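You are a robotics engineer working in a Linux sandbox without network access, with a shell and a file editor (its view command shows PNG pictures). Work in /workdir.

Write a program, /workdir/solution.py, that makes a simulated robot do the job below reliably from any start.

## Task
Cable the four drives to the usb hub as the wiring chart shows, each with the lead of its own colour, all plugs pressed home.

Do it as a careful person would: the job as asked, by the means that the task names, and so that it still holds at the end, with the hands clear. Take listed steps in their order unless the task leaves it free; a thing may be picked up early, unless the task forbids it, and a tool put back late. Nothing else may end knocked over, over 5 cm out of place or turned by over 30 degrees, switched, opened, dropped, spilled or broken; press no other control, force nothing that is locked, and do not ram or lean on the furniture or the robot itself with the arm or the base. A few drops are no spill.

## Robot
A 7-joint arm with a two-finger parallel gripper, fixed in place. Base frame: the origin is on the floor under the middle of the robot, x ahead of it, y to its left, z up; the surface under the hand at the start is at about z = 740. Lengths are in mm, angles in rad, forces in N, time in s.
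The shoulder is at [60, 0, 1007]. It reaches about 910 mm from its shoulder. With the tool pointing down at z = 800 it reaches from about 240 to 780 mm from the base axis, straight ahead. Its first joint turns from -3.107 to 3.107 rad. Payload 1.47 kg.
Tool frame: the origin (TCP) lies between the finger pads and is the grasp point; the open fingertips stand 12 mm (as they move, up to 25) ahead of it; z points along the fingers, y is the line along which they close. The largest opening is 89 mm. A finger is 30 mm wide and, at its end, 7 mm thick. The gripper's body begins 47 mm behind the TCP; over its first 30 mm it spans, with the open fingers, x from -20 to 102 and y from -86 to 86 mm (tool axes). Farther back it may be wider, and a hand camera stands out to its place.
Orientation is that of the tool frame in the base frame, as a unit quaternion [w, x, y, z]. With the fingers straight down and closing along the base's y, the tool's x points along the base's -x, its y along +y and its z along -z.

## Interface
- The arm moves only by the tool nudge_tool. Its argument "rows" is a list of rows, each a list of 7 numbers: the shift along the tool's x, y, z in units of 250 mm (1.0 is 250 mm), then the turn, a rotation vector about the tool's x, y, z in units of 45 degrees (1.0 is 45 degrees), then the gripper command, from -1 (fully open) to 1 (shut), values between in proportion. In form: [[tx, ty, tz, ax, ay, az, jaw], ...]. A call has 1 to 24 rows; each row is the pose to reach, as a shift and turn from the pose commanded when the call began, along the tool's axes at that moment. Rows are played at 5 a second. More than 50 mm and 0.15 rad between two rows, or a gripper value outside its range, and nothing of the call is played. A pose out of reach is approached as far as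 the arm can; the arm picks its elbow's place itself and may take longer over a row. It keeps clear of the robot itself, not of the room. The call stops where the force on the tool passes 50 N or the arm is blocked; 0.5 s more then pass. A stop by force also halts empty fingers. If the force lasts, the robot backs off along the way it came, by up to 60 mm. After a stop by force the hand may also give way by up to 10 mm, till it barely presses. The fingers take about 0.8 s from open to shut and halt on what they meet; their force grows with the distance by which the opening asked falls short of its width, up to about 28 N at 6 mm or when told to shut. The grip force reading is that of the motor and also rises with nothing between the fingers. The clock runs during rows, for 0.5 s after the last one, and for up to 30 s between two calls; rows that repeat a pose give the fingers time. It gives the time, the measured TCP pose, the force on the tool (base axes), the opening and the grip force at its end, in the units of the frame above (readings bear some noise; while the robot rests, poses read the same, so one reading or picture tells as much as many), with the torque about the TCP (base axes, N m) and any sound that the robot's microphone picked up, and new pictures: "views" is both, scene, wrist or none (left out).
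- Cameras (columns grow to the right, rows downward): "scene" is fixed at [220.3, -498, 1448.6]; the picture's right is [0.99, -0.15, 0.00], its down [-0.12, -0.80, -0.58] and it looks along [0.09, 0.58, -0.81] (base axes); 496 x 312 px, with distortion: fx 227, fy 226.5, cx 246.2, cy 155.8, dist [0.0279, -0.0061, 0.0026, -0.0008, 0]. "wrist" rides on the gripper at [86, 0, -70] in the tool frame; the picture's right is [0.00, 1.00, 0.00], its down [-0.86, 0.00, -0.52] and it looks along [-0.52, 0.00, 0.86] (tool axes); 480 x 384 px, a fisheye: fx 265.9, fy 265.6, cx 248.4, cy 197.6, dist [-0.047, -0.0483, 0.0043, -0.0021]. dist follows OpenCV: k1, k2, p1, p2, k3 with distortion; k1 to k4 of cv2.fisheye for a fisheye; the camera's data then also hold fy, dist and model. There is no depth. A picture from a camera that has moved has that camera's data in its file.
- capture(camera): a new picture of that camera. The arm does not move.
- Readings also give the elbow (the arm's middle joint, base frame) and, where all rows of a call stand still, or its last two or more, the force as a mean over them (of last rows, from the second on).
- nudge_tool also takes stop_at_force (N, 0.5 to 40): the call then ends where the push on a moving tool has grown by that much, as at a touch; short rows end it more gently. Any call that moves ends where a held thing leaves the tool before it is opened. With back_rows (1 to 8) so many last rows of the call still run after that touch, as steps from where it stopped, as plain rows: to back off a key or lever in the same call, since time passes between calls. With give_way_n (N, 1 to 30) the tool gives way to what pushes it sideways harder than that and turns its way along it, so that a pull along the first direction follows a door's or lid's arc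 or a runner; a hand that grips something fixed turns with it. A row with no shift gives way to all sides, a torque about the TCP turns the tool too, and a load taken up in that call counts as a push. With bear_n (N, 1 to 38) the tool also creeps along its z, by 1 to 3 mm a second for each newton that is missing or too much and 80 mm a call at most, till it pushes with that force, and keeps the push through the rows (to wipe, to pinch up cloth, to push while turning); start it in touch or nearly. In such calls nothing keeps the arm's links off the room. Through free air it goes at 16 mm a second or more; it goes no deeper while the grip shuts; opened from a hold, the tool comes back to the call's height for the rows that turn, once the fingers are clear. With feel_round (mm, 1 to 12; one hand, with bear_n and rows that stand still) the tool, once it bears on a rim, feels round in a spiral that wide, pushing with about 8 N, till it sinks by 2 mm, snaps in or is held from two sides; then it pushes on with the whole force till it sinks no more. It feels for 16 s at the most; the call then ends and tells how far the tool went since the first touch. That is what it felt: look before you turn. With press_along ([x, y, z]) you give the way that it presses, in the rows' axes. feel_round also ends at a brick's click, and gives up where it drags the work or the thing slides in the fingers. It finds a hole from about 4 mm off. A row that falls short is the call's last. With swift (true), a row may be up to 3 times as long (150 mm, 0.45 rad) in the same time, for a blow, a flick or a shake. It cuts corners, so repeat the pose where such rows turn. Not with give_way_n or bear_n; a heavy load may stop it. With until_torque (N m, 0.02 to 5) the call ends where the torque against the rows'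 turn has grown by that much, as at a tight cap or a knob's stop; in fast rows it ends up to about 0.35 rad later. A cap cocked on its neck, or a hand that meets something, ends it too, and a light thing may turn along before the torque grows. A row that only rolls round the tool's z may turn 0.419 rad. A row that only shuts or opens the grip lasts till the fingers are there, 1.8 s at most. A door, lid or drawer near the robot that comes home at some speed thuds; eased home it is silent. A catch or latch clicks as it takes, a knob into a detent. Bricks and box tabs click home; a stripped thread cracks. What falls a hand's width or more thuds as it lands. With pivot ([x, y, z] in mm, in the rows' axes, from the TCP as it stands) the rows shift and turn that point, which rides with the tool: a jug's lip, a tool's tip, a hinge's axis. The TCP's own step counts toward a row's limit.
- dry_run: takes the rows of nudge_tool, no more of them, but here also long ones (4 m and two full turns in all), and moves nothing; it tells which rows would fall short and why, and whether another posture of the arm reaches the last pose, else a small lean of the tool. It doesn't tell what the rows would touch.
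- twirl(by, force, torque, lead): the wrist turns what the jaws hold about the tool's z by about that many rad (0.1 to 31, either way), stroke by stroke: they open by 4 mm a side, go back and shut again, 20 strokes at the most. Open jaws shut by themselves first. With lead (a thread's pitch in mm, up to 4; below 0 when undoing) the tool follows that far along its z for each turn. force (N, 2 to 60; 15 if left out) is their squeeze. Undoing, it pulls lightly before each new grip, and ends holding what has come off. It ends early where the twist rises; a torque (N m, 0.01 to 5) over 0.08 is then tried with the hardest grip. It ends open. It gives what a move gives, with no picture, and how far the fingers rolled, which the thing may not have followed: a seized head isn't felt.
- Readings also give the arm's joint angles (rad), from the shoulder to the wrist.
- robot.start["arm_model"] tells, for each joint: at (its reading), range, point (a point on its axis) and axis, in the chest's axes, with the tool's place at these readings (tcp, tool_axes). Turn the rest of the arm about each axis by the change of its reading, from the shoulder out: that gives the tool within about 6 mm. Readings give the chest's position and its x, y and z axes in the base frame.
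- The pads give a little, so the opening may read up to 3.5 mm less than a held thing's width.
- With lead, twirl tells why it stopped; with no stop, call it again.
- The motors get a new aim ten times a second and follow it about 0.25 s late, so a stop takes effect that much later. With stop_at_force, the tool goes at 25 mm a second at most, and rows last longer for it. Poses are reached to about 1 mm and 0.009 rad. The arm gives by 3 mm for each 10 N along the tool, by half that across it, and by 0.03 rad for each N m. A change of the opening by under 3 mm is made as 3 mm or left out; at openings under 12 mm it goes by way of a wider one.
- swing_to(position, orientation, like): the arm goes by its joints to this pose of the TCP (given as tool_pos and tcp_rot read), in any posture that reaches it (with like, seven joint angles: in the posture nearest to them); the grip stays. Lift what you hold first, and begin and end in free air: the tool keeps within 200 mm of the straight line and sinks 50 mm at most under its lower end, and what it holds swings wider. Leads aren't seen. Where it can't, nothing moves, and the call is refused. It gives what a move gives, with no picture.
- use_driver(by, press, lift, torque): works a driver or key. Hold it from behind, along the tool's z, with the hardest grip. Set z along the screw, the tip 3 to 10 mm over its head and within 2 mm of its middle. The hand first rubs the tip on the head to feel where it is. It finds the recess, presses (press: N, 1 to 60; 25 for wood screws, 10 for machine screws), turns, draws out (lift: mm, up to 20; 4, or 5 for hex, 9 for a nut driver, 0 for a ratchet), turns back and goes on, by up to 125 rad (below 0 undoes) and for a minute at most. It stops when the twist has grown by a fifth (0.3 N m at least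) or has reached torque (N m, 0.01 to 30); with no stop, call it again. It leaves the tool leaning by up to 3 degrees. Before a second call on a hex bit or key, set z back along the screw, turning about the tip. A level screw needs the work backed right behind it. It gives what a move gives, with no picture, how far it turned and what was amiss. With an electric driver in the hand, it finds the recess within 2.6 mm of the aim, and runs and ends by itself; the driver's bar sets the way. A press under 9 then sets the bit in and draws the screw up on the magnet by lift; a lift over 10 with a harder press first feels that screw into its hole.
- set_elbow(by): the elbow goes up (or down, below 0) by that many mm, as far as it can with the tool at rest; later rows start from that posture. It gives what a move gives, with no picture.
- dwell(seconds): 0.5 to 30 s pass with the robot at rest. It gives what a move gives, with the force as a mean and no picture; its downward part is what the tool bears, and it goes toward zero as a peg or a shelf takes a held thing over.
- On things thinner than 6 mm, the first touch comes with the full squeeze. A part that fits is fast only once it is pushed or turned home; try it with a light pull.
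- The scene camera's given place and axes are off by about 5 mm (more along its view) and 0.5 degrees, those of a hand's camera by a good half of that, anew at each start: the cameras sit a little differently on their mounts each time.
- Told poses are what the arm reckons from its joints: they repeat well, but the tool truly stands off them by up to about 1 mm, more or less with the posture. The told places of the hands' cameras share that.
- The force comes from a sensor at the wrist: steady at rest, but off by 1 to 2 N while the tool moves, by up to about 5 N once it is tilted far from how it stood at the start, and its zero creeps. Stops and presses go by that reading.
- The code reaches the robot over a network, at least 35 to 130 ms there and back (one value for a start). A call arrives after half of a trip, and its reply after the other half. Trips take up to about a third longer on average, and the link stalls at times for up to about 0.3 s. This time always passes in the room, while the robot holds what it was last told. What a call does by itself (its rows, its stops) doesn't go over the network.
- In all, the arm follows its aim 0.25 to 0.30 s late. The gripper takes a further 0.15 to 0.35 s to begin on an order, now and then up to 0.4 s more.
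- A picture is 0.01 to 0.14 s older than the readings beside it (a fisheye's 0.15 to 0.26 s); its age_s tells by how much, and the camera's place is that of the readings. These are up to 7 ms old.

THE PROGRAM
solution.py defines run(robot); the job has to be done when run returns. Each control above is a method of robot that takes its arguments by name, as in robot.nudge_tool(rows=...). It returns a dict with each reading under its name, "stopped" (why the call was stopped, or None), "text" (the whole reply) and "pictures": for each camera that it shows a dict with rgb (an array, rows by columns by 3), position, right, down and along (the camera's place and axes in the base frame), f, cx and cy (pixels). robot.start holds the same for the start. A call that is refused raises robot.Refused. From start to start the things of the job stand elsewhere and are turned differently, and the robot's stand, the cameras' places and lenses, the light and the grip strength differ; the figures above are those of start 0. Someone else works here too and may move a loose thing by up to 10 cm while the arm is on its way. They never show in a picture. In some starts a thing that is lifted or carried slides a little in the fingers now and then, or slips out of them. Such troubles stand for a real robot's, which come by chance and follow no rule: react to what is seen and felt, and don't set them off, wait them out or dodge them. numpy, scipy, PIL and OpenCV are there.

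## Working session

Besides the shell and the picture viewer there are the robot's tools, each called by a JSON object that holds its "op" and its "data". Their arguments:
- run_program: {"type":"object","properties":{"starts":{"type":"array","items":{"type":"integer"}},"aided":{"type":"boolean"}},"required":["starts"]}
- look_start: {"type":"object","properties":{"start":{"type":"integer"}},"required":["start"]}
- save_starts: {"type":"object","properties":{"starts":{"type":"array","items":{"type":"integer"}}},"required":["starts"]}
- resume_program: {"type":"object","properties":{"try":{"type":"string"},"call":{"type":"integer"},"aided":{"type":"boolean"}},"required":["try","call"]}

Start 0 reads:
clock: 0.0
tool_pos: [391.6, -10.7, 1095.3]
tcp_rot: [0.0, 0.001, 1.0, 0.0]
force: [0.0, 0.0, 0.0]
ft_torque: [0.0, 0.0, 0.0]
finger_gap: 88.9
gripper_force: 0.0
joint angles: [1.412, -0.993, -0.799, 2.072, -0.668, 1.824, -2.435]
elbow: [61.8, -229.0, 1198.0]
chest position: [0.0, 0.0, 1007.1]
chest axes: [[1.0, 0.0, 0.0], [0.0, 1.0, 0.0], [0.0, 0.0, 1.0]]
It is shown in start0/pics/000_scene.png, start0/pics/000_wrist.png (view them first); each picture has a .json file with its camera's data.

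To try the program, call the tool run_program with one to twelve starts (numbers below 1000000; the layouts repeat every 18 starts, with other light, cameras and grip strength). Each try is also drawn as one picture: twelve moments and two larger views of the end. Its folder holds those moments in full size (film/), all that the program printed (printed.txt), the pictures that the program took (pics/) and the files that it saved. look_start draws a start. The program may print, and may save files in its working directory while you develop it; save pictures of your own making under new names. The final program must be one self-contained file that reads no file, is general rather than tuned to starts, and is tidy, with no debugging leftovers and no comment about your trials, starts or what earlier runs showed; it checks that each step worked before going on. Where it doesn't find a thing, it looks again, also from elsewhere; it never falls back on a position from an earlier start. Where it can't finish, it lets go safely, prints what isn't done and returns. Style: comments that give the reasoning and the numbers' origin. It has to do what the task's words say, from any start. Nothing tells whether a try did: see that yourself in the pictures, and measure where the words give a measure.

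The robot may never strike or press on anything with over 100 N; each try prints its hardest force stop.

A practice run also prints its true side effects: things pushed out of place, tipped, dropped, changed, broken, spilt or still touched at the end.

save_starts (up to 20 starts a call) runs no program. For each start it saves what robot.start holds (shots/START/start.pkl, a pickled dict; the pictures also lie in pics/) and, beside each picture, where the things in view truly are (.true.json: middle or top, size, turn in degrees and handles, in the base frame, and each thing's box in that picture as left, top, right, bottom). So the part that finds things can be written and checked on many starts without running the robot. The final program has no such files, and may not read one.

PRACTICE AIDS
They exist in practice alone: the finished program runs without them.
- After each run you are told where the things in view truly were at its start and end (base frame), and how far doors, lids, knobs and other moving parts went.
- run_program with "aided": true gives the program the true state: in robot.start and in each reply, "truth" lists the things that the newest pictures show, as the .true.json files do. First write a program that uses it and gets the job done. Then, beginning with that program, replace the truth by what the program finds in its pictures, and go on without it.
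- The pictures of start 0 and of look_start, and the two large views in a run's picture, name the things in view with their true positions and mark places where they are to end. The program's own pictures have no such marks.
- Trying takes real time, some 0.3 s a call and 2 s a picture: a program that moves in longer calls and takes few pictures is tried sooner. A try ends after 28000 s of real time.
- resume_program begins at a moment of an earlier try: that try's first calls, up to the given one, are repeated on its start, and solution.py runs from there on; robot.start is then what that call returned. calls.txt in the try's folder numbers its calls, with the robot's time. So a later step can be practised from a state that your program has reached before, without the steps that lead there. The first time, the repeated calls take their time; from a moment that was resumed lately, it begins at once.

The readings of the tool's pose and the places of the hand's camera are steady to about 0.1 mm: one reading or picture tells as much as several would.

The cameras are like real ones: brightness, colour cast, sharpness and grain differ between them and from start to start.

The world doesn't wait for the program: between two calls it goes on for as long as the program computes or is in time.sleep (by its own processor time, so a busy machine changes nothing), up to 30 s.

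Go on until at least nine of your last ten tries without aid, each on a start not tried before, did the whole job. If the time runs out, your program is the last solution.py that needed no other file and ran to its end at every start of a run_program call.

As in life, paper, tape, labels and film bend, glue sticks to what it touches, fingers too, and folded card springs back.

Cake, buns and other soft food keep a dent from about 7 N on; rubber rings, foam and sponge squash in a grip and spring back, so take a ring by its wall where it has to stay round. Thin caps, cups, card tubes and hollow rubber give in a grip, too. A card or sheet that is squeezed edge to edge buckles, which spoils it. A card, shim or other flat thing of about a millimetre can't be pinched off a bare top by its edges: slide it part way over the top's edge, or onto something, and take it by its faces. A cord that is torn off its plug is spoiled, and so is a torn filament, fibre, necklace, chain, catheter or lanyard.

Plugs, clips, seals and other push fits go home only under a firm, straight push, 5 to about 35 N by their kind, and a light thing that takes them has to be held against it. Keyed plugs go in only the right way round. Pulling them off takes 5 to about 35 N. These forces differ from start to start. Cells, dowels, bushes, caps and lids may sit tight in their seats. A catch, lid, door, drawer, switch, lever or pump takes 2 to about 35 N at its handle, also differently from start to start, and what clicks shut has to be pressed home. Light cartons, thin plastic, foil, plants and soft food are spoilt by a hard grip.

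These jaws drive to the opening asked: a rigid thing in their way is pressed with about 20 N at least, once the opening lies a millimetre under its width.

```bash
cd /workdir && ls -laR . | head -50 && cat start0/pics/*.json; nproc; python3 -c "import cv2, scipy, numpy; print(cv2.__version__, scipy.__version__, numpy.__version__)"
```

```text
.:
total 16
drwxr-xr-x  4 agent agent 4096 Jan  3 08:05 .
drwxr-xr-x 22 root  root  4096 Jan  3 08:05 ..
drwxr-xr-x  2 agent agent 4096 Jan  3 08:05 pics
drwxr-xr-x  3 agent agent 4096 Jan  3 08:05 start0

./pics:
total 8
drwxr-xr-x 2 agent agent 4096 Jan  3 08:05 .
drwxr-xr-x 4 agent agent 4096 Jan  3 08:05 ..

./start0:
total 12
drwxr-xr-x 3 agent agent 4096 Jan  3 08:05 .
drwxr-xr-x 4 agent agent 4096 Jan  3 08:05 ..
drwxr-xr-x 2 agent agent 4096 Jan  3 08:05 pics

./start0/pics:
total 576
drwxr-xr-x 2 agent agent   4096 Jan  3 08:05 .
drwxr-xr-x 3 agent agent   4096 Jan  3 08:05 ..
-rw-r--r-- 1 agent agent    276 Jan  1  1970 000_scene.json
-rw-r--r-- 1 agent agent 278649 Jan  1  1970 000_scene.png
-rw-r--r-- 1 agent agent    267 Jan  1  1970 000_wrist.json
-rw-r--r-- 1 agent agent 288446 Jan  1  1970 000_wrist.png
{"position": [220.3, -498.0, 1448.6], "right": [0.9888, -0.1493, 0.0], "down": [-0.1212, -0.8031, -0.5834], "along": [0.0871, 0.5769, -0.8122], "f": 227.0, "cx": 246.2, "cy": 155.8, "fy": 226.5, "dist": [0.0279, -0.0061, 0.0026, -0.0008, 0], "model": "radial", "age_s": 0.036}{"position": [305.6, -11.5, 1165.7], "right": [0.0021, 1.0, 0.0007], "down": [0.856, -0.0022, 0.517], "along": [0.517, -0.0004, -0.856], "f": 265.9, "cx": 248.4, "cy": 197.6, "fy": 265.6, "dist": [-0.047, -0.0483, 0.0043, -0.0021], "model": "fisheye", "age_s": 0.157}2
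4.12.0 1.16.1 2.3.5
```

View /workdir/start0/pics/000_scene.png

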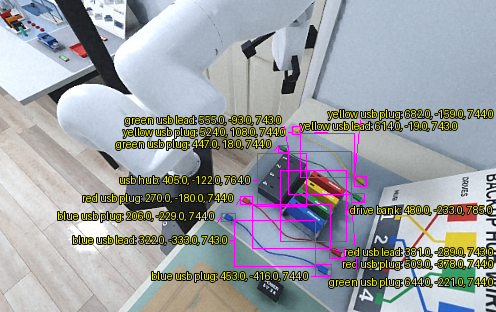

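View /workdir/start0/pics/000_wrist.png

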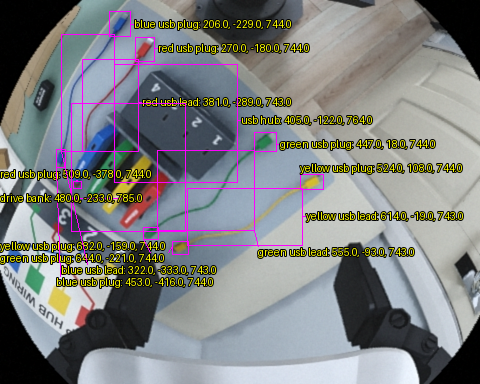

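{"op": "save_starts", "data": {"starts": [0,1,2,3,4,5,6,7,8,9,10,11,12,13,14,15,16,17]}}

```text
shots/0: start.pkl, pics/000_scene.true.json, pics/000_wrist.true.json
shots/1: start.pkl, pics/000_scene.true.json, pics/000_wrist.true.json
shots/2: start.pkl, pics/000_scene.true.json, pics/000_wrist.true.json
shots/3: start.pkl, pics/000_scene.true.json, pics/000_wrist.true.json
shots/4: start.pkl, pics/000_scene.true.json, pics/000_wrist.true.json
shots/5: start.pkl, pics/000_scene.true.json, pics/000_wrist.true.json
shots/6: start.pkl, pics/000_scene.true.json, pics/000_wrist.true.json
shots/7: start.pkl, pics/000_scene.true.json, pics/000_wrist.true.json
shots/8: start.pkl, pics/000_scene.true.json, pics/000_wrist.true.json
shots/9: start.pkl, pics/000_scene.true.json, pics/000_wrist.true.json
shots/10: start.pkl, pics/000_scene.true.json, pics/000_wrist.true.json
shots/11: start.pkl, pics/000_scene.true.json, pics/000_wrist.true.json
shots/12: start.pkl, pics/000_scene.true.json, pics/000_wrist.true.json
shots/13: start.pkl, pics/000_scene.true.json, pics/000_wrist.true.json
shots/14: start.pkl, pics/000_scene.true.json, pics/000_wrist.true.json
shots/15: start.pkl, pics/000_scene.true.json, pics/000_wrist.true.json
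shots/16: start.pkl, pics/000_scene.true.json, pics/000_wrist.true.json
shots/17: start.pkl, pics/000_scene.true.json, pics/000_wrist.true.json
```

```bash
cd /workdir && ls -R shots/0; cat shots/0/pics/000_scene.true.json; echo; python3 -c "
import pickle
d=pickle.load(open('shots/0/start.pkl','rb'))
for k,v in d.items():
    if k=='pictures':
        for c,p in v.items():
            print(c,{a:(b if a!='rgb' else (b.shape,b.dtype)) for a,b in p.items()})
    else: print(k,repr(v))
"; pip list 2>/dev/null; free -g; which gcc g++
```

```text
shots/0:
pics
start.pkl

shots/0/pics:
000_scene.json
000_scene.png
000_scene.true.json
000_wrist.json
000_wrist.png
000_wrist.true.json
{"time_s": 0.0, "things": [{"name": "red usb lead", "centre": [381.0, -289.0, 743.0], "corners": [[286.0, -194.0, 744.0], [493.0, -365.0, 744.0], [493.0, -365.0, 744.0], [286.0, -194.0, 744.0]], "top_z": 745.0, "box": [252, 204, 330, 248]}, {"name": "red usb plug", "centre": [270.0, -180.0, 744.0], "size": [16.0, 9.0, 44.0], "yaw": -130.0, "tilt": 90, "foot_top_z": [740.0, 749.0], "box": [240, 196, 252, 204]}, {"name": "red usb plug", "centre": [509.0, -378.0, 744.0], "size": [16.0, 9.0, 44.0], "yaw": -130.0, "tilt": 90, "foot_top_z": [740.0, 749.0], "box": [329, 247, 344, 258]}, {"name": "yellow usb lead", "centre": [614.0, -19.0, 743.0], "corners": [[671.0, -141.0, 744.0], [671.0, -141.0, 744.0], [535.0, 90.0, 744.0], [535.0, 90.0, 744.0]], "top_z": 745.0, "box": [300, 133, 354, 177]}, {"name": "yellow usb plug", "centre": [524.0, 108.0, 744.0], "size": [16.0, 9.0, 44.0], "yaw": -149.0, "tilt": 90, "foot_top_z": [740.0, 749.0], "box": [292, 126, 300, 134]}, {"name": "yellow usb plug", "centre": [682.0, -159.0, 744.0], "size": [16.0, 9.0, 44.0], "yaw": -149.0, "tilt": 90, "foot_top_z": [740.0, 749.0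], "box": [354, 176, 366, 186]}, {"name": "green usb lead", "centre": [555.0, -93.0, 743.0], "corners": [[631.0, -205.0, 744.0], [631.0, -205.0, 744.0], [460.0, 2.0, 744.0], [460.0, 2.0, 744.0]], "top_z": 745.0, "box": [288, 151, 351, 194]}, {"name": "green usb plug", "centre": [447.0, 18.0, 744.0], "size": [16.0, 9.0, 44.0], "yaw": -141.0, "tilt": 90, "foot_top_z": [740.0, 749.0], "box": [278, 145, 288, 152]}, {"name": "green usb plug", "centre": [644.0, -221.0, 744.0], "size": [16.0, 9.0, 44.0], "yaw": -141.0, "tilt": 90, "foot_top_z": [740.0, 749.0], "box": [351, 193, 364, 202]}, {"name": "blue usb lead", "centre": [322.0, -333.0, 743.0], "corners": [[222.0, -242.0, 744.0], [437.0, -403.0, 744.0], [437.0, -403.0, 744.0], [222.0, -242.0, 744.0]], "top_z": 745.0, "box": [234, 220, 315, 266]}, {"name": "blue usb plug", "centre": [206.0, -229.0, 744.0], "size": [16.0, 9.0, 44.0], "yaw": -127.0, "tilt": 90, "foot_top_z": [740.0, 749.0], "box": [221, 213, 235, 221]}, {"name": "blue usb plug", "centre": [453.0, -416.0, 744.0], "size": [16.0, 9.0, 44.0], "yaw": -127.0, "tilt": 90, "foot_top_z": [740.0, 749.0], "box": [315, 264, 331, 276]}, {"name": "usb hub", "centre": [405.0, -122.0, 764.0], "size": [176.0, 90.0, 48.0], "yaw": -135.0, "tilt": 0, "foot_top_z": [740.0, 788.0], "box": [257, 153, 306, 206]}, {"name": "drive bank", "centre": [480.0, -233.0, 785.0], "size": [176.0, 124.0, 90.0], "yaw": -139.0, "tilt": 0, "foot_top_z": [740.0, 830.0], "box": [280, 170, 346, 241]}]}
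stopped None
text 'clock: 0.0\ntool_pos: [391.6, -10.7, 1095.3]\ntcp_rot: [0.0, 0.001, 1.0, 0.0]\nforce: [0.0, 0.0, 0.0]\nft_torque: [0.0, 0.0, 0.0]\nfinger_gap: 88.9\ngripper_force: 0.0\njoint angles: [1.412, -0.993, -0.799, 2.072, -0.668, 1.824, -2.435]\nelbow: [61.8, -229.0, 1198.0]\nchest position: [0.0, 0.0, 1007.1]\nchest axes: [[1.0, 0.0, 0.0], [0.0, 1.0, 0.0], [0.0, 0.0, 1.0]]'
clock 0.0
tool_pos [391.6, -10.7, 1095.3]
tcp_rot [0.0, 0.001, 1.0, 0.0]
force [0.0, 0.0, 0.0]
ft_torque [0.0, 0.0, 0.0]
finger_gap 88.9
gripper_force 0.0
joint angles [1.412, -0.993, -0.799, 2.072, -0.668, 1.824, -2.435]
elbow [61.8, -229.0, 1198.0]
chest position [0.0, 0.0, 1007.1]
chest axes [[1.0, 0.0, 0.0], [0.0, 1.0, 0.0], [0.0, 0.0, 1.0]]
scene {'position': array([ 220.3, -498. , 1448.6]), 'right': array([ 0.9888, -0.1493,  0.    ]), 'down': array([-0.1212, -0.8031, -0.5834]), 'along': array([ 0.0871,  0.5769, -0.8122]), 'f': 227.0, 'cx': 246.2, 'cy': 155.8, 'fy': 226.5, 'dist': array([ 0.0279, -0.0061,  0.0026, -0.0008,  0.    ]), 'model': 'radial', 'age_s': 0.036, 'rgb': ((312, 496, 3), dtype('uint8'))}
wrist {'position': array([ 305.6,  -11.5, 1165.7]), 'right': array([2.1e-03, 1.0e+00, 7.0e-04]), 'down': array([ 0.856 , -0.0022,  0.517 ]), 'along': array([ 5.17e-01, -4.00e-04, -8.56e-01]), 'f': 265.9, 'cx': 248.4, 'cy': 197.6, 'fy': 265.6, 'dist': array([-0.047 , -0.0483,  0.0043, -0.0021]), 'model': 'fisheye', 'age_s': 0.157, 'rgb': ((384, 480, 3), dtype('uint8'))}
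arm_model {'at': [1.41267, -0.99274, -0.80006, 2.07118, -0.66864, 1.82369, -2.43543], 'range': [[-3.05433, 3.05433], [-2.02458, 2.05949], [-3.05433, 3.05433], [-0.05236, 3.15905], [-3.05433, 3.05433], [-1.65806, 3.10669], [-3.05433, 3.05433]], 'point': [[60.0, 0.0, 0.0], [60.0, 0.0, 0.0], [21.3, -242.3, 160.1], [61.7, -228.5, 190.7], [333.9, -60.1, 335.1], [333.9, -60.1, 335.1], [391.7, -10.8, 238.1]], 'axis': [[0.0, 0.0, 1.0], [-0.9875, 0.1575, 0.0], [-0.1319, -0.827, 0.5464], [-0.6262, 0.4969, 0.6008], [0.7375, 0.6274, 0.2498], [-0.6481, 0.7615, 0.0007], [-0.0008, 0.0002, -1.0]], 'slides': [False, False, False, False, False, False, False], 'tcp': [391.6, -10.8, 88.3], 'tool_axes': [[-1.0, 0.001, 0.0008], [0.001, 1.0, 0.0002], [-0.0008, 0.0002, -1.0]]}
               total        used        free      shared  buff/cache   available
Mem:               3           0           3           0           0           3
Swap:              0           0           0which: no gcc in (/usr/local/sbin:/usr/local/bin:/usr/sbin:/usr/bin:/sbin:/bin)
which: no g++ in (/usr/local/sbin:/usr/local/bin:/usr/sbin:/usr/bin:/sbin:/bin)
```

```bash
cd /workdir && mkdir -p v && python3 -c "
import pickle,cv2,numpy as np
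for cam in ['scene','wrist']:
  for g in range(2):
    ims=[]
    for s in range(g*9,g*9+9):
        d=pickle.load(open(f'shots/{s}/start.pkl','rb'))
        im=np.ascontiguousarray(np.array(d['pictures'][cam]['rgb'])[:,:,::-1])
        cv2.putText(im,str(s),(5,25),0,0.8,(0,0,255),2)
        ims.append(im)
    cv2.imwrite(f'v/{cam}{g}.png',np.vstack([np.hstack(ims[i*3:i*3+3]) for i in range(3)]))
"
```

```text
(no output)
```

View /workdir/v/scene0.png

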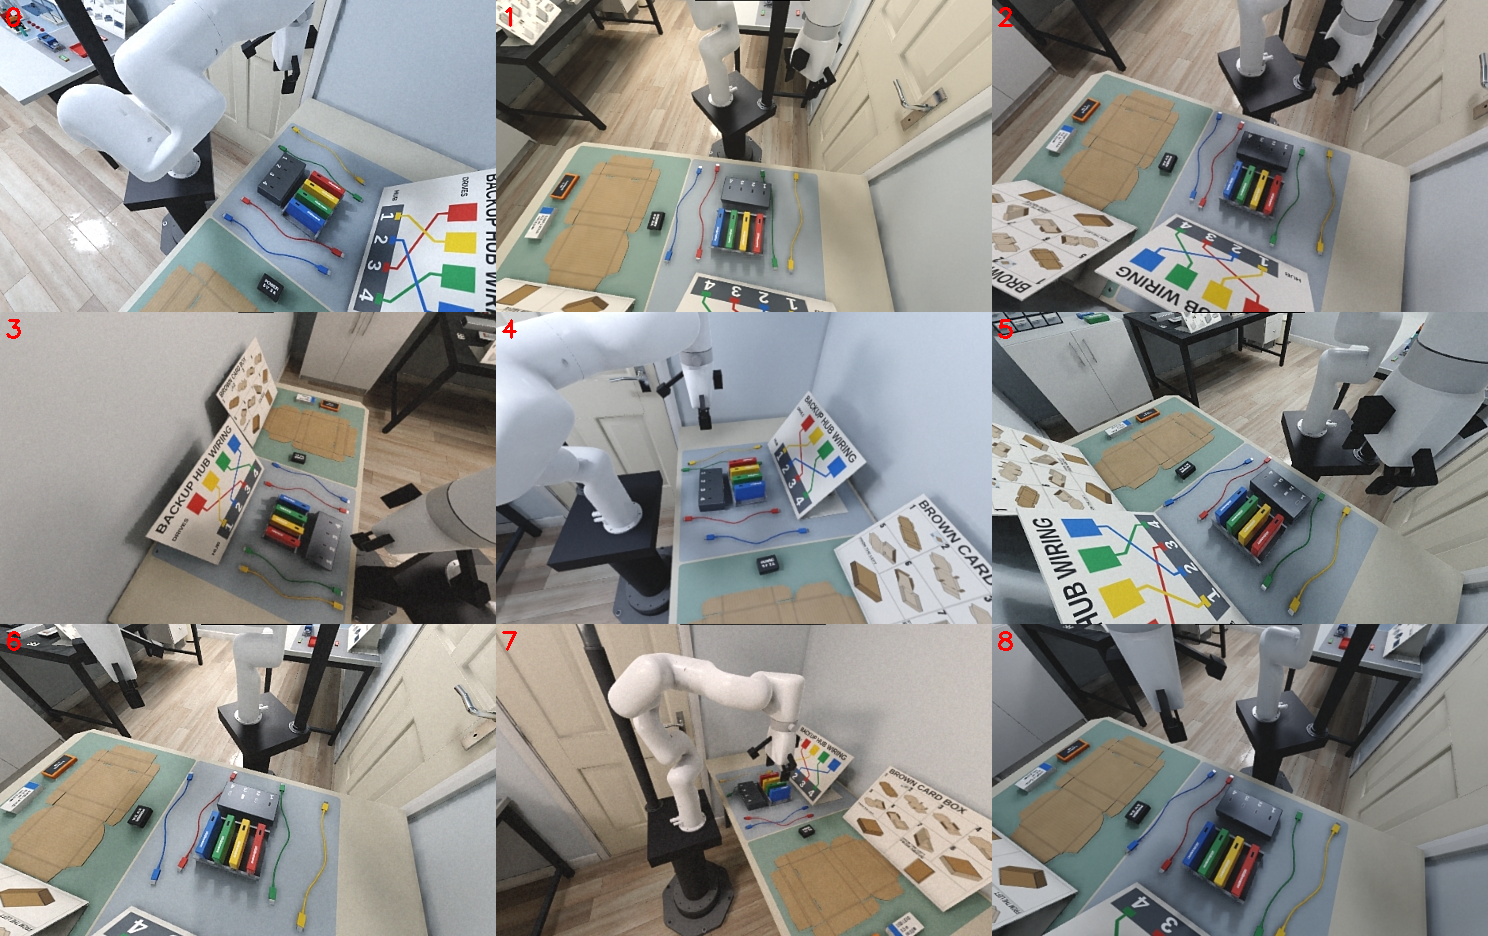

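View /workdir/v/scene1.png

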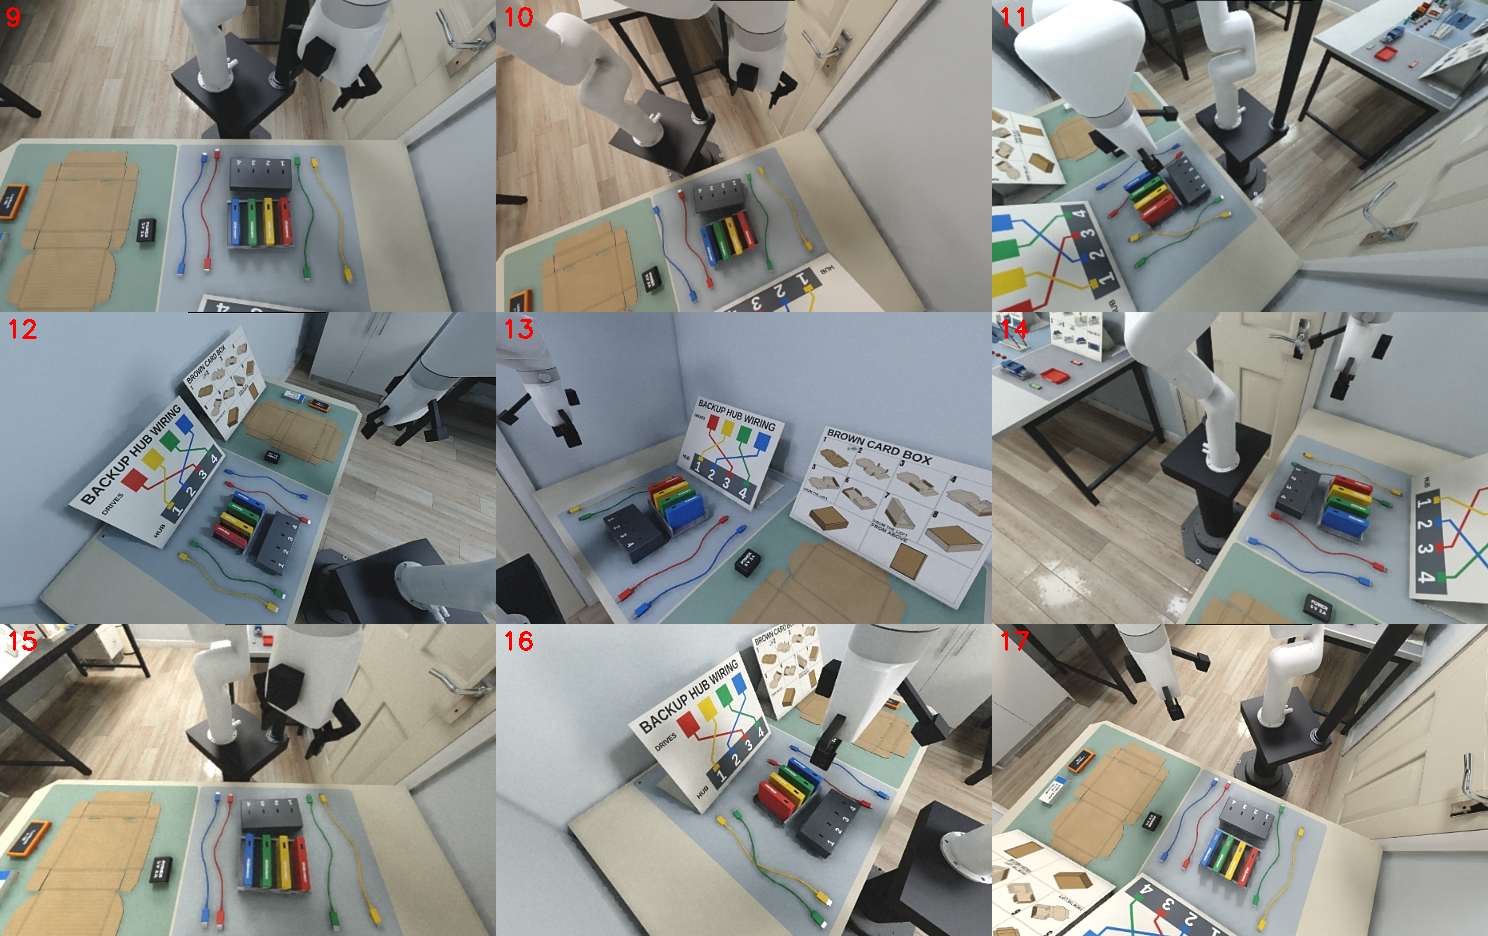

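View /workdir/v/wrist0.png

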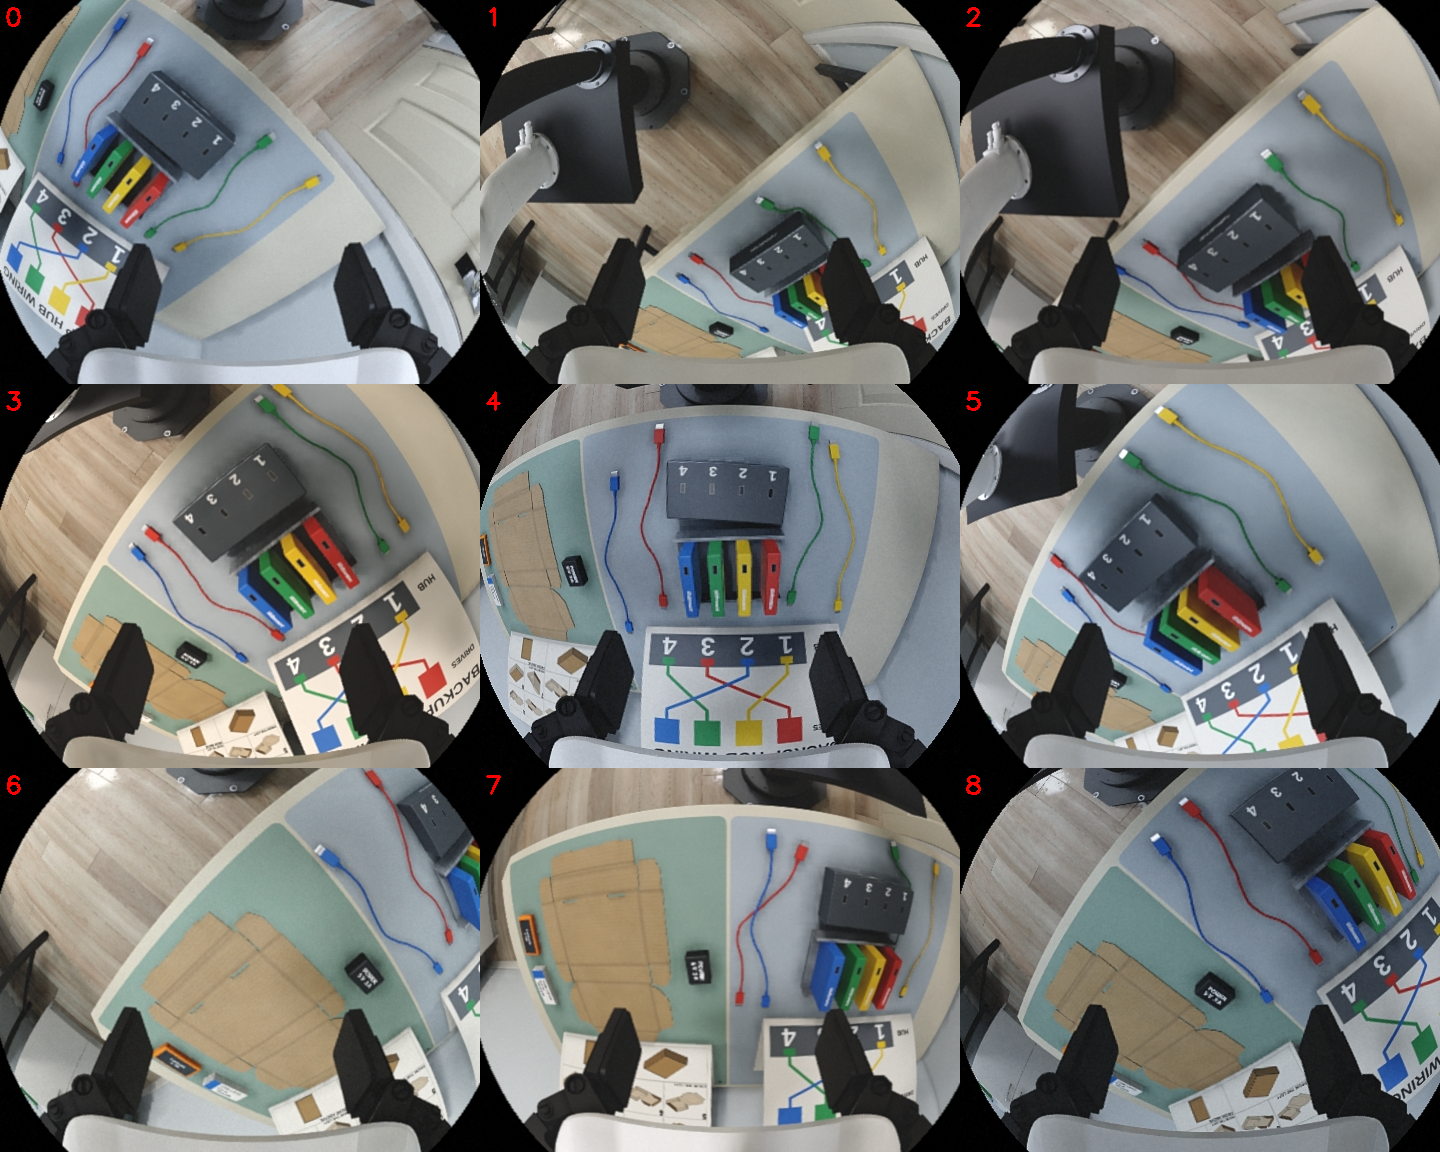

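View /workdir/v/wrist1.png

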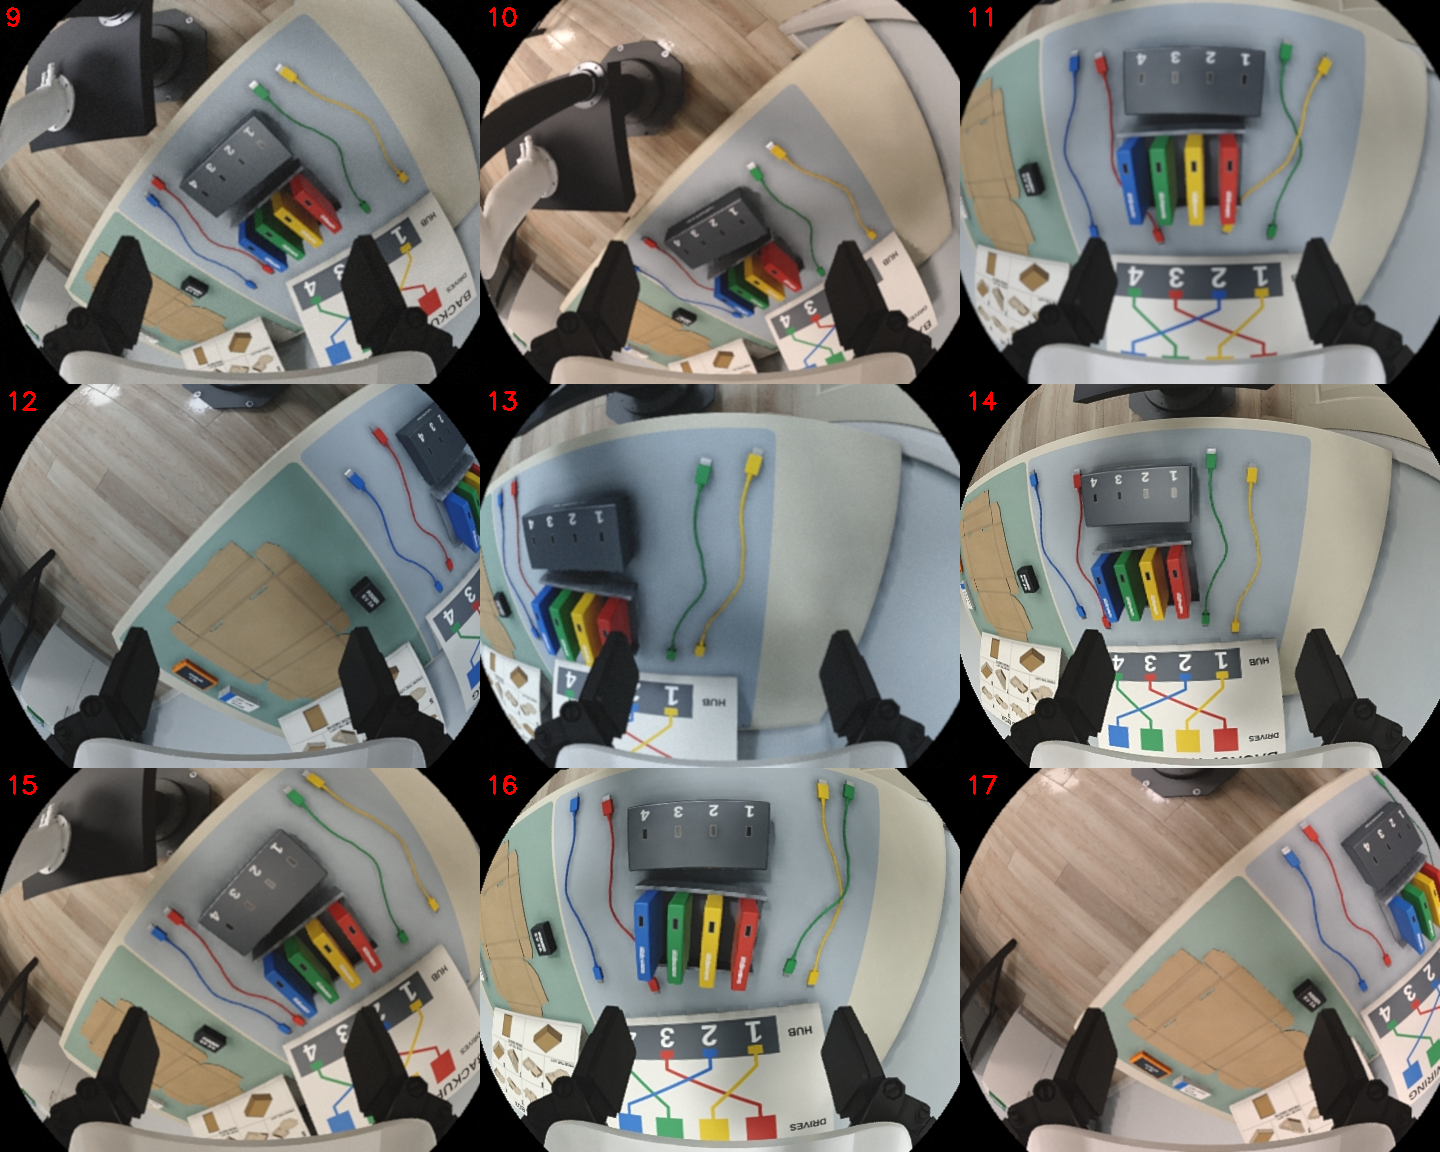

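```bash
cd /workdir && cat > lay.py <<'E'
import json,pickle,numpy as np
for s in range(18):
    T={}
    for c in ['scene','wrist']:
        for t in json.load(open(f'shots/{s}/pics/000_{c}.true.json'))['things']:
            T[(t['name'],tuple(t['centre']))]=t
    T=list(T.values())
    d=pickle.load(open(f'shots/{s}/start.pkl','rb'))
    hub=[t for t in T if t['name']=='usb hub'][0]; b=[t for t in T if t['name']=='drive bank'][0]
    a=np.radians(hub['yaw']); R=np.array([[np.cos(a),np.sin(a)],[-np.sin(a),np.cos(a)]])
    w=d['pictures']['wrist']
    print(s,'tool',d['tool_pos'],d['tcp_rot'],'chest',d['chest position'],'hub',hub['centre'],hub['yaw'],hub['size'],'bank',b['centre'],b['yaw'],b['size'],'rel',(R@(np.array(b['centre'])-hub['centre'])[:2]).round())
    print('    ',' '.join(f"{t['name'][0]}{(R@(np.array(t['centre'])-hub['centre'])[:2]).round().astype(int)}/{t['yaw']-hub['yaw']:.0f}" for t in T if 'plug' in t['name']), set(tuple(t['size']) for t in T if 'plug' in t['name']),set(t['name'] for t in T if 'usb' not in t['name']))
    print('    ',w['f'],w['cx'],w['cy'],w['dist'],(w['position']-d['tool_pos']).round(1),w['along'],d['joint angles'])
E
python3 lay.py
```

```text
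0 tool [391.6, -10.7, 1095.3] [0.0, 0.001, 1.0, 0.0] chest [0.0, 0.0, 1007.1] hub [405.0, -122.0, 764.0] -135.0 [176.0, 90.0, 48.0] bank [480.0, -233.0, 785.0] -139.0 [176.0, 124.0, 90.0] rel [ 25. 132.]
     r[136 -54]/5 r[107 255]/5 y[-247  -78]/-14 y[-170  222]/-14 g[-129  -69]/-6 g[-99 239]/-6 b[216 -65]/8 b[174 242]/8 {(16.0, 9.0, 44.0)} {'drive bank'}
     265.9 248.4 197.6 [-0.047  -0.0483  0.0043 -0.0021] [-86.   -0.8  70.4] [ 5.17e-01 -4.00e-04 -8.56e-01] [1.412, -0.993, -0.799, 2.072, -0.668, 1.824, -2.435]Traceback (most recent call last):
  File "/workdir/lay.py", line 9, in <module>
    hub=[t for t in T if t['name']=='usb hub'][0]; b=[t for t in T if t['name']=='drive bank'][0]
                                                     ~~~~~~~~~~~~~~~~~~~~~~~~~~~~~~~~~~~~~~~~~^^^
IndexError: list index out of range
```

```bash
cd /workdir && sed -i "s/b=\[t for t in T if t\['name'\]=='drive bank'\]\[0\]/b=([t for t in T if t['name']=='drive bank']+[hub])[0]/" lay.py && python3 lay.py; cat shots/1/pics/000_scene.true.json | python3 -c "
import json,sys
for t in json.load(sys.stdin)['things']: print(t)"
```

```text
0 tool [391.6, -10.7, 1095.3] [0.0, 0.001, 1.0, 0.0] chest [0.0, 0.0, 1007.1] hub [405.0, -122.0, 764.0] -135.0 [176.0, 90.0, 48.0] bank [480.0, -233.0, 785.0] -139.0 [176.0, 124.0, 90.0] rel [ 25. 132.]
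     r[136 -54]/5 r[107 255]/5 y[-247  -78]/-14 y[-170  222]/-14 g[-129  -69]/-6 g[-99 239]/-6 b[216 -65]/8 b[174 242]/8 {(16.0, 9.0, 44.0)} {'drive bank'}
     265.9 248.4 197.6 [-0.047  -0.0483  0.0043 -0.0021] [-86.   -0.8  70.4] [ 5.17e-01 -4.00e-04 -8.56e-01] [1.412, -0.993, -0.799, 2.072, -0.668, 1.824, -2.435]
1 tool [-1.8, 392.8, 1061.8] [0.0, -0.001, 1.0, 0.0] chest [-0.0, 0.1, 1007.0] hub [268.0, 484.0, 764.0] -47.0 [176.0, 90.0, 48.0] bank [268.0, 484.0, 764.0] -47.0 [176.0, 90.0, 48.0] rel [0. 0.]
     r[136 -87]/3 r[122 221]/3 y[-186 -108]/-1 y[-179  201]/-1 g[-53 -95]/14 g[-127  205]/14 b[207 -65]/-2 b[219 245]/-2 {(16.0, 9.0, 44.0)} {'door lever'}
     265.9 248.4 197.6 [-0.047  -0.0483  0.0043 -0.0021] [-85.9  -0.9  70.1] [ 0.5177 -0.0009 -0.8556] [1.7, -0.276, 0.024, 2.054, 0.007, 1.363, -1.422]
2 tool [11.9, 356.4, 997.3] [0.0, 0.0, 1.0, 0.0] chest [0.0, 0.1, 1006.8] hub [194.0, 397.0, 764.0] -43.0 [176.0, 90.0, 48.0] bank [291.0, 504.0, 785.0] -45.0 [176.0, 124.0, 90.0] rel [ -2. 144.]
     r[115 -82]/-4 r[135 227]/-4 y[-216  -77]/5 y[-241  232]/5 g[-125  -51]/-3 g[-107  258]/-3 b[206 -94]/6 b[174 215]/6 {(16.0, 9.0, 44.0)} {'door lever', 'drive bank'}
     265.9 248.4 197.6 [-0.047  -0.0483  0.0043 -0.0021] [-86.1  -1.   70.3] [ 5.158e-01 -5.000e-04 -8.567e-01] [1.695, -0.393, 0.009, 2.339, 0.003, 1.196, -1.442]
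3 tool [344.7, 385.8, 1073.9] [0.0, 0.0, 1.0, 0.0] chest [0.1, 0.0, 1007.0] hub [355.0, 372.0, 764.0] -51.0 [176.0, 90.0, 48.0] bank [460.0, 462.0, 785.0] -49.0 [176.0, 124.0, 90.0] rel [ -4. 138.]
     r[148 -49]/6 r[115 260]/6 y[-163 -100]/9 y[-211  207]/9 g[-126  -90]/5 g[-155  219]/5 b[196 -43]/-4 b[217 266]/-4 {(16.0, 9.0, 44.0)} {'drive bank'}
     265.9 248.4 197.6 [-0.047  -0.0483  0.0043 -0.0021] [-86.1  -1.   70.5] [ 0.5174  0.001  -0.8557] [0.897, 0.0, 0.038, 1.733, 0.0, 1.407, -2.208]
4 tool [387.3, 57.5, 1091.3] [-0.001, 0.001, 1.0, -0.001] chest [0.3, 0.0, 1007.0] hub [375.0, 60.0, 764.0] -94.0 [176.0, 90.0, 48.0] bank [510.0, 65.0, 785.0] -88.0 [176.0, 124.0, 90.0] rel [-14. 134.]
     r[112 -83]/0 r[110 227]/0 y[-169  -85]/15 y[-248  215]/15 g[-131 -109]/2 g[-139  201]/2 b[190  -5]/-1 b[196 304]/-1 {(16.0, 9.0, 44.0)} {'drive bank'}
     265.9 248.4 197.6 [-0.047  -0.0483  0.0043 -0.0021] [-85.9  -0.5  70.2] [ 0.5161 -0.0023 -0.8565] [1.339, -0.789, -0.744, 2.11, -0.503, 1.66, -2.424]
5 tool [182.4, 448.6, 1042.3] [0.0, 0.0, 1.0, 0.0] chest [0.0, 0.1, 1007.0] hub [265.0, 341.0, 764.0] -49.0 [176.0, 90.0, 48.0] bank [369.0, 439.0, 785.0] -44.0 [176.0, 124.0, 90.0] rel [ -6. 143.]
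     r[129 -94]/3 r[114 216]/3 y[-176 -117]/6 y[-209  191]/6 g[ -96 -105]/7 g[-136  203]/7 b[174 -36]/-9 b[224 270]/-9 {(16.0, 9.0, 44.0)} {'drive bank'}
     265.9 248.4 197.6 [-0.047  -0.0483  0.0043 -0.0021] [-86.3  -1.   70.4] [ 5.171e-01 -2.000e-04 -8.559e-01] [1.244, -0.049, 0.059, 1.88, 0.003, 1.311, -1.84]
{'name': 'red usb lead', 'centre': [414.0, 427.0, 743.0], 'corners': [[311.0, 340.0, 744.0], [499.0, 531.0, 744.0], [499.0, 531.0, 744.0], [311.0, 340.0, 744.0]], 'top_z': 745.0, 'box': [203, 173, 220, 246]}
{'name': 'red usb plug', 'centre': [297.0, 325.0, 744.0], 'size': [16.0, 9.0, 44.0], 'yaw': -44.0, 'tilt': 90, 'foot_top_z': [740.0, 749.0], 'box': [219, 164, 223, 174]}
{'name': 'red usb plug', 'centre': [513.0, 546.0, 744.0], 'size': [16.0, 9.0, 44.0], 'yaw': -44.0, 'tilt': 90, 'foot_top_z': [740.0, 749.0], 'box': [200, 246, 206, 261]}
{'name': 'yellow usb lead', 'centre': [169.0, 659.0, 743.0], 'corners': [[278.0, 738.0, 744.0], [278.0, 738.0, 744.0], [77.0, 560.0, 744.0], [77.0, 560.0, 744.0]], 'top_z': 745.0, 'box': [294, 181, 307, 257]}
{'name': 'yellow usb plug', 'centre': [62.0, 546.0, 744.0], 'size': [16.0, 9.0, 44.0], 'yaw': -48.0, 'tilt': 90, 'foot_top_z': [740.0, 749.0], 'box': [298, 172, 302, 182]}
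{'name': 'yellow usb plug', 'centre': [293.0, 752.0, 744.0], 'size': [16.0, 9.0, 44.0], 'yaw': -48.0, 'tilt': 90, 'foot_top_z': [740.0, 749.0], 'box': [292, 257, 297, 272]}
{'name': 'green usb lead', 'centre': [234.0, 591.0, 743.0], 'corners': [[173.0, 475.0, 744.0], [319.0, 700.0, 744.0], [319.0, 700.0, 744.0], [173.0, 475.0, 744.0]], 'top_z': 745.0, 'box': [267, 179, 278, 254]}
{'name': 'green usb plug', 'centre': [162.0, 458.0, 744.0], 'size': [16.0, 9.0, 44.0], 'yaw': -33.0, 'tilt': 90, 'foot_top_z': [740.0, 749.0], 'box': [264, 169, 269, 179]}
{'name': 'green usb plug', 'centre': [331.0, 717.0, 744.0], 'size': [16.0, 9.0, 44.0], 'yaw': -33.0, 'tilt': 90, 'foot_top_z': [740.0, 749.0], 'box': [276, 254, 282, 271]}
{'name': 'blue usb lead', 'centre': [487.0, 380.0, 743.0], 'corners': [[580.0, 477.0, 744.0], [580.0, 477.0, 744.0], [378.0, 302.0, 744.0], [378.0, 302.0, 744.0]], 'top_z': 745.0, 'box': [175, 176, 202, 248]}
{'name': 'blue usb plug', 'centre': [362.0, 288.0, 744.0], 'size': [16.0, 9.0, 44.0], 'yaw': -49.0, 'tilt': 90, 'foot_top_z': [740.0, 749.0], 'box': [200, 166, 206, 176]}
{'name': 'blue usb plug', 'centre': [596.0, 491.0, 744.0], 'size': [16.0, 9.0, 44.0], 'yaw': -49.0, 'tilt': 90, 'foot_top_z': [740.0, 749.0], 'box': [168, 248, 177, 264]}
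{'name': 'door lever', 'centre': [-307.0, 644.0, 1021.0], 'handles': [[-273.0, 567.0, 1022.0]], 'moves': 'turns', 'axis': [0.71, -0.71, 0.0], 'pivot': [-265.0, 658.0, 1020.0], 'now': -0.0, 'shut_open': [0.0, 40.0], 'box': [397, 79, 433, 112]}
{'name': 'usb hub', 'centre': [268.0, 484.0, 764.0], 'size': [176.0, 90.0, 48.0], 'yaw': -47.0, 'tilt': 0, 'foot_top_z': [740.0, 788.0], 'box': [224, 176, 275, 210]}Traceback (most recent call last):
  File "/workdir/lay.py", line 9, in <module>
    hub=[t for t in T if t['name']=='usb hub'][0]; b=([t for t in T if t['name']=='drive bank']+[hub])[0]
        ~~~~~~~~~~~~~~~~~~~~~~~~~~~~~~~~~~~~~~^^^
IndexError: list index out of range
```

```bash
cd /workdir && cat > lay.py <<'E'
import json,pickle,numpy as np
for s in range(6,18):
    T={}
    for c in ['scene','wrist']:
        for t in json.load(open(f'shots/{s}/pics/000_{c}.true.json'))['things']:
            T[(t['name'],tuple(t['centre']))]=t
    T=list(T.values())
    d=pickle.load(open(f'shots/{s}/start.pkl','rb'))
    hub=[t for t in T if t['name']=='usb hub']; b=[t for t in T if t['name']=='drive bank']
    hub,b=(hub+b)[0],(b+hub)[0]
    a=np.radians(hub['yaw']); R=np.array([[np.cos(a),np.sin(a)],[-np.sin(a),np.cos(a)]])
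    w=d['pictures']['wrist']
    print(s,'tool',d['tool_pos'],hub['name'],hub['centre'],hub['yaw'],'bank',b['centre'],b['yaw'],'rel',(R@(np.array(b['centre'])-hub['centre'])[:2]).round(), w['f'])
    print('    ',' '.join(f"{t['name'][0]}{(R@(np.array(t['centre'])-hub['centre'])[:2]).round().astype(int)}/{t['yaw']-hub['yaw']:.0f}" for t in T if 'plug' in t['name']), 'r',sorted(int(np.hypot(*t['centre'][:2])) for t in T if 'plug' in t['name']))
E
python3 lay.py
```

```text
Traceback (most recent call last):
  File "/workdir/lay.py", line 10, in <module>
    hub,b=(hub+b)[0],(b+hub)[0]
          ~~~~~~~^^^
IndexError: list index out of range
```

```bash
cd /workdir && sed -i "s/    hub,b=(hub+b)\[0\],(b+hub)\[0\]/    dm=[dict(name='none',centre=[0,0,0],yaw=0)]; hub,b=(hub+b+dm)[0],(b+hub+dm)[0]/" lay.py && python3 lay.py
```

```text
6 tool [450.5, 107.0, 1014.0] none [0, 0, 0] 0 bank [0, 0, 0] 0 rel [0. 0.] 265.9
     r[266 281]/-50 r[504 480]/-50 y[ 55 525]/-51 y[294 722]/-50 g[137 403]/-38 g[326 648]/-38 b[404 216]/-33 b[574 475]/-33 r [386, 425, 458, 527, 696, 725, 745, 779]
7 tool [357.6, -196.3, 1086.9] usb hub [379.0, 48.0, 764.0] -93.0 bank [379.0, 48.0, 764.0] -93.0 rel [0. 0.] 265.9
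     r[133 -61]/-15 r[210 228]/-2 y[-189 -109]/0 y[-191  201]/0 g[ -55 -105]/24 b[183 -75]/5 b[157 235]/4 r [297, 321, 322, 370, 616, 620, 632]
8 tool [425.7, 322.5, 1046.5] usb hub [299.0, 441.0, 764.0] -45.0 bank [405.0, 544.0, 785.0] -45.0 rel [  2. 148.] 265.9
     r[115 -86]/-3 r[133 223]/-3 y[-245  -81]/-12 y[-183  223]/-12 g[-138  -70]/0 g[-141  240]/0 b[183 -77]/-12 b[247 226]/-12 r [437, 453, 512, 561, 747, 763, 798, 800]
9 tool [112.5, 392.5, 1099.7] usb hub [215.0, 372.0, 764.0] -46.0 bank [315.0, 467.0, 785.0] -43.0 rel [  1. 138.] 265.9
     r[135 -70]/0 r[137 239]/0 y[-167  -50]/11 y[-228  255]/11 g[-116  -56]/1 g[-123  253]/1 b[174 -56]/-6 b[204 252]/-6 r [342, 360, 426, 462, 652, 671, 708, 752]
10 tool [-41.8, 419.8, 1090.0] usb hub [186.0, 393.0, 764.0] -55.0 bank [186.0, 393.0, 764.0] -55.0 rel [0. 0.] 265.9
     r[145 -38]/11 r[ 84 266]/11 y[-176  -62]/18 y[-271  234]/18 g[-124  -48]/-1 g[-122  262]/-1 b[240  -4]/19 b[141 289]/19 r [347, 375, 472, 503, 657, 671, 723, 781]
11 tool [427.6, 176.4, 1040.4] usb hub [372.0, 159.0, 764.0] -92.0 bank [502.0, 141.0, 785.0] -89.0 rel [ 13. 131.] 265.9
     r[135 -26]/14 r[ 60 274]/14 y[-188  -40]/-23 y[-65 245]/-18 g[-125  -49]/-5 g[-145  257]/1 b[182 -36]/-1 b[189 274]/-1 r [330, 341, 434, 485, 640, 650, 655, 699]
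12 tool [451.2, 46.1, 1046.5] none [0, 0, 0] 0 bank [0, 0, 0] 0 rel [0. 0.] 265.9
     r[335 244]/-44 r[549 468]/-44 y[133 447]/-42 y[341 676]/-42 g[157 414]/-44 g[371 638]/-44 b[417 207]/-37 b[604 454]/-37 r [414, 442, 465, 466, 721, 738, 755, 757]
13 tool [359.1, 271.9, 997.0] usb hub [376.0, 55.0, 764.0] -93.0 bank [515.0, 41.0, 785.0] -99.0 rel [  7. 140.] 265.9
     r[150 -90]/3 r[135 219]/3 y[-243  -86]/-12 y[-180  217]/-12 g[-184  -71]/-10 g[-127  235]/-10 b[208 -79]/1 b[201 231]/1 r [292, 322, 397, 427, 595, 616, 639, 641]
14 tool [362.8, 104.4, 1100.8] usb hub [358.0, -5.0, 764.0] -91.0 bank [505.0, -1.0, 785.0] -85.0 rel [ -7. 147.] 265.9
     r[115 -30]/1 r[108 280]/1 y[-183  -27]/-1 y[-175  282]/-1 g[-117  -49]/-1 g[-113  261]/-1 b[222 -51]/10 b[167 254]/10 r [330, 347, 378, 378, 629, 633, 646, 663]
15 tool [179.1, 379.8, 1066.1] usb hub [197.0, 396.0, 764.0] -41.0 bank [292.0, 490.0, 785.0] -47.0 rel [ 10. 133.] 265.9
     r[122 -72]/-4 r[145 237]/-4 y[-188  -58]/6 y[-219  251]/6 g[-143  -58]/-4 g[-122  252]/-4 b[165 -78]/-3 b[179 231]/-3 r [354, 356, 448, 476, 662, 666, 718, 754]
16 tool [443.4, 196.0, 1041.2] usb hub [374.0, 157.0, 764.0] -92.0 bank [509.0, 152.0, 785.0] -97.0 rel [  0. 135.] 265.9
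     r[138 -54]/10 r[ 83 251]/10 y[-167  -81]/3 y[-191  226]/-2 g[-210  -92]/-6 g[-146  206]/-12 b[204 -78]/2 b[191 232]/2 r [292, 315, 443, 469, 600, 625, 655, 695]
17 tool [433.4, 101.0, 1067.8] none [0, 0, 0] 0 bank [0, 0, 0] 0 rel [0. 0.] 265.9
     r[353 253]/-45 r[572 473]/-45 y[159 509]/-49 y[393 713]/-49 g[190 410]/-39 g[386 650]/-39 b[399 225]/-50 b[635 426]/-50 r [434, 451, 458, 533, 742, 755, 764, 814]
```

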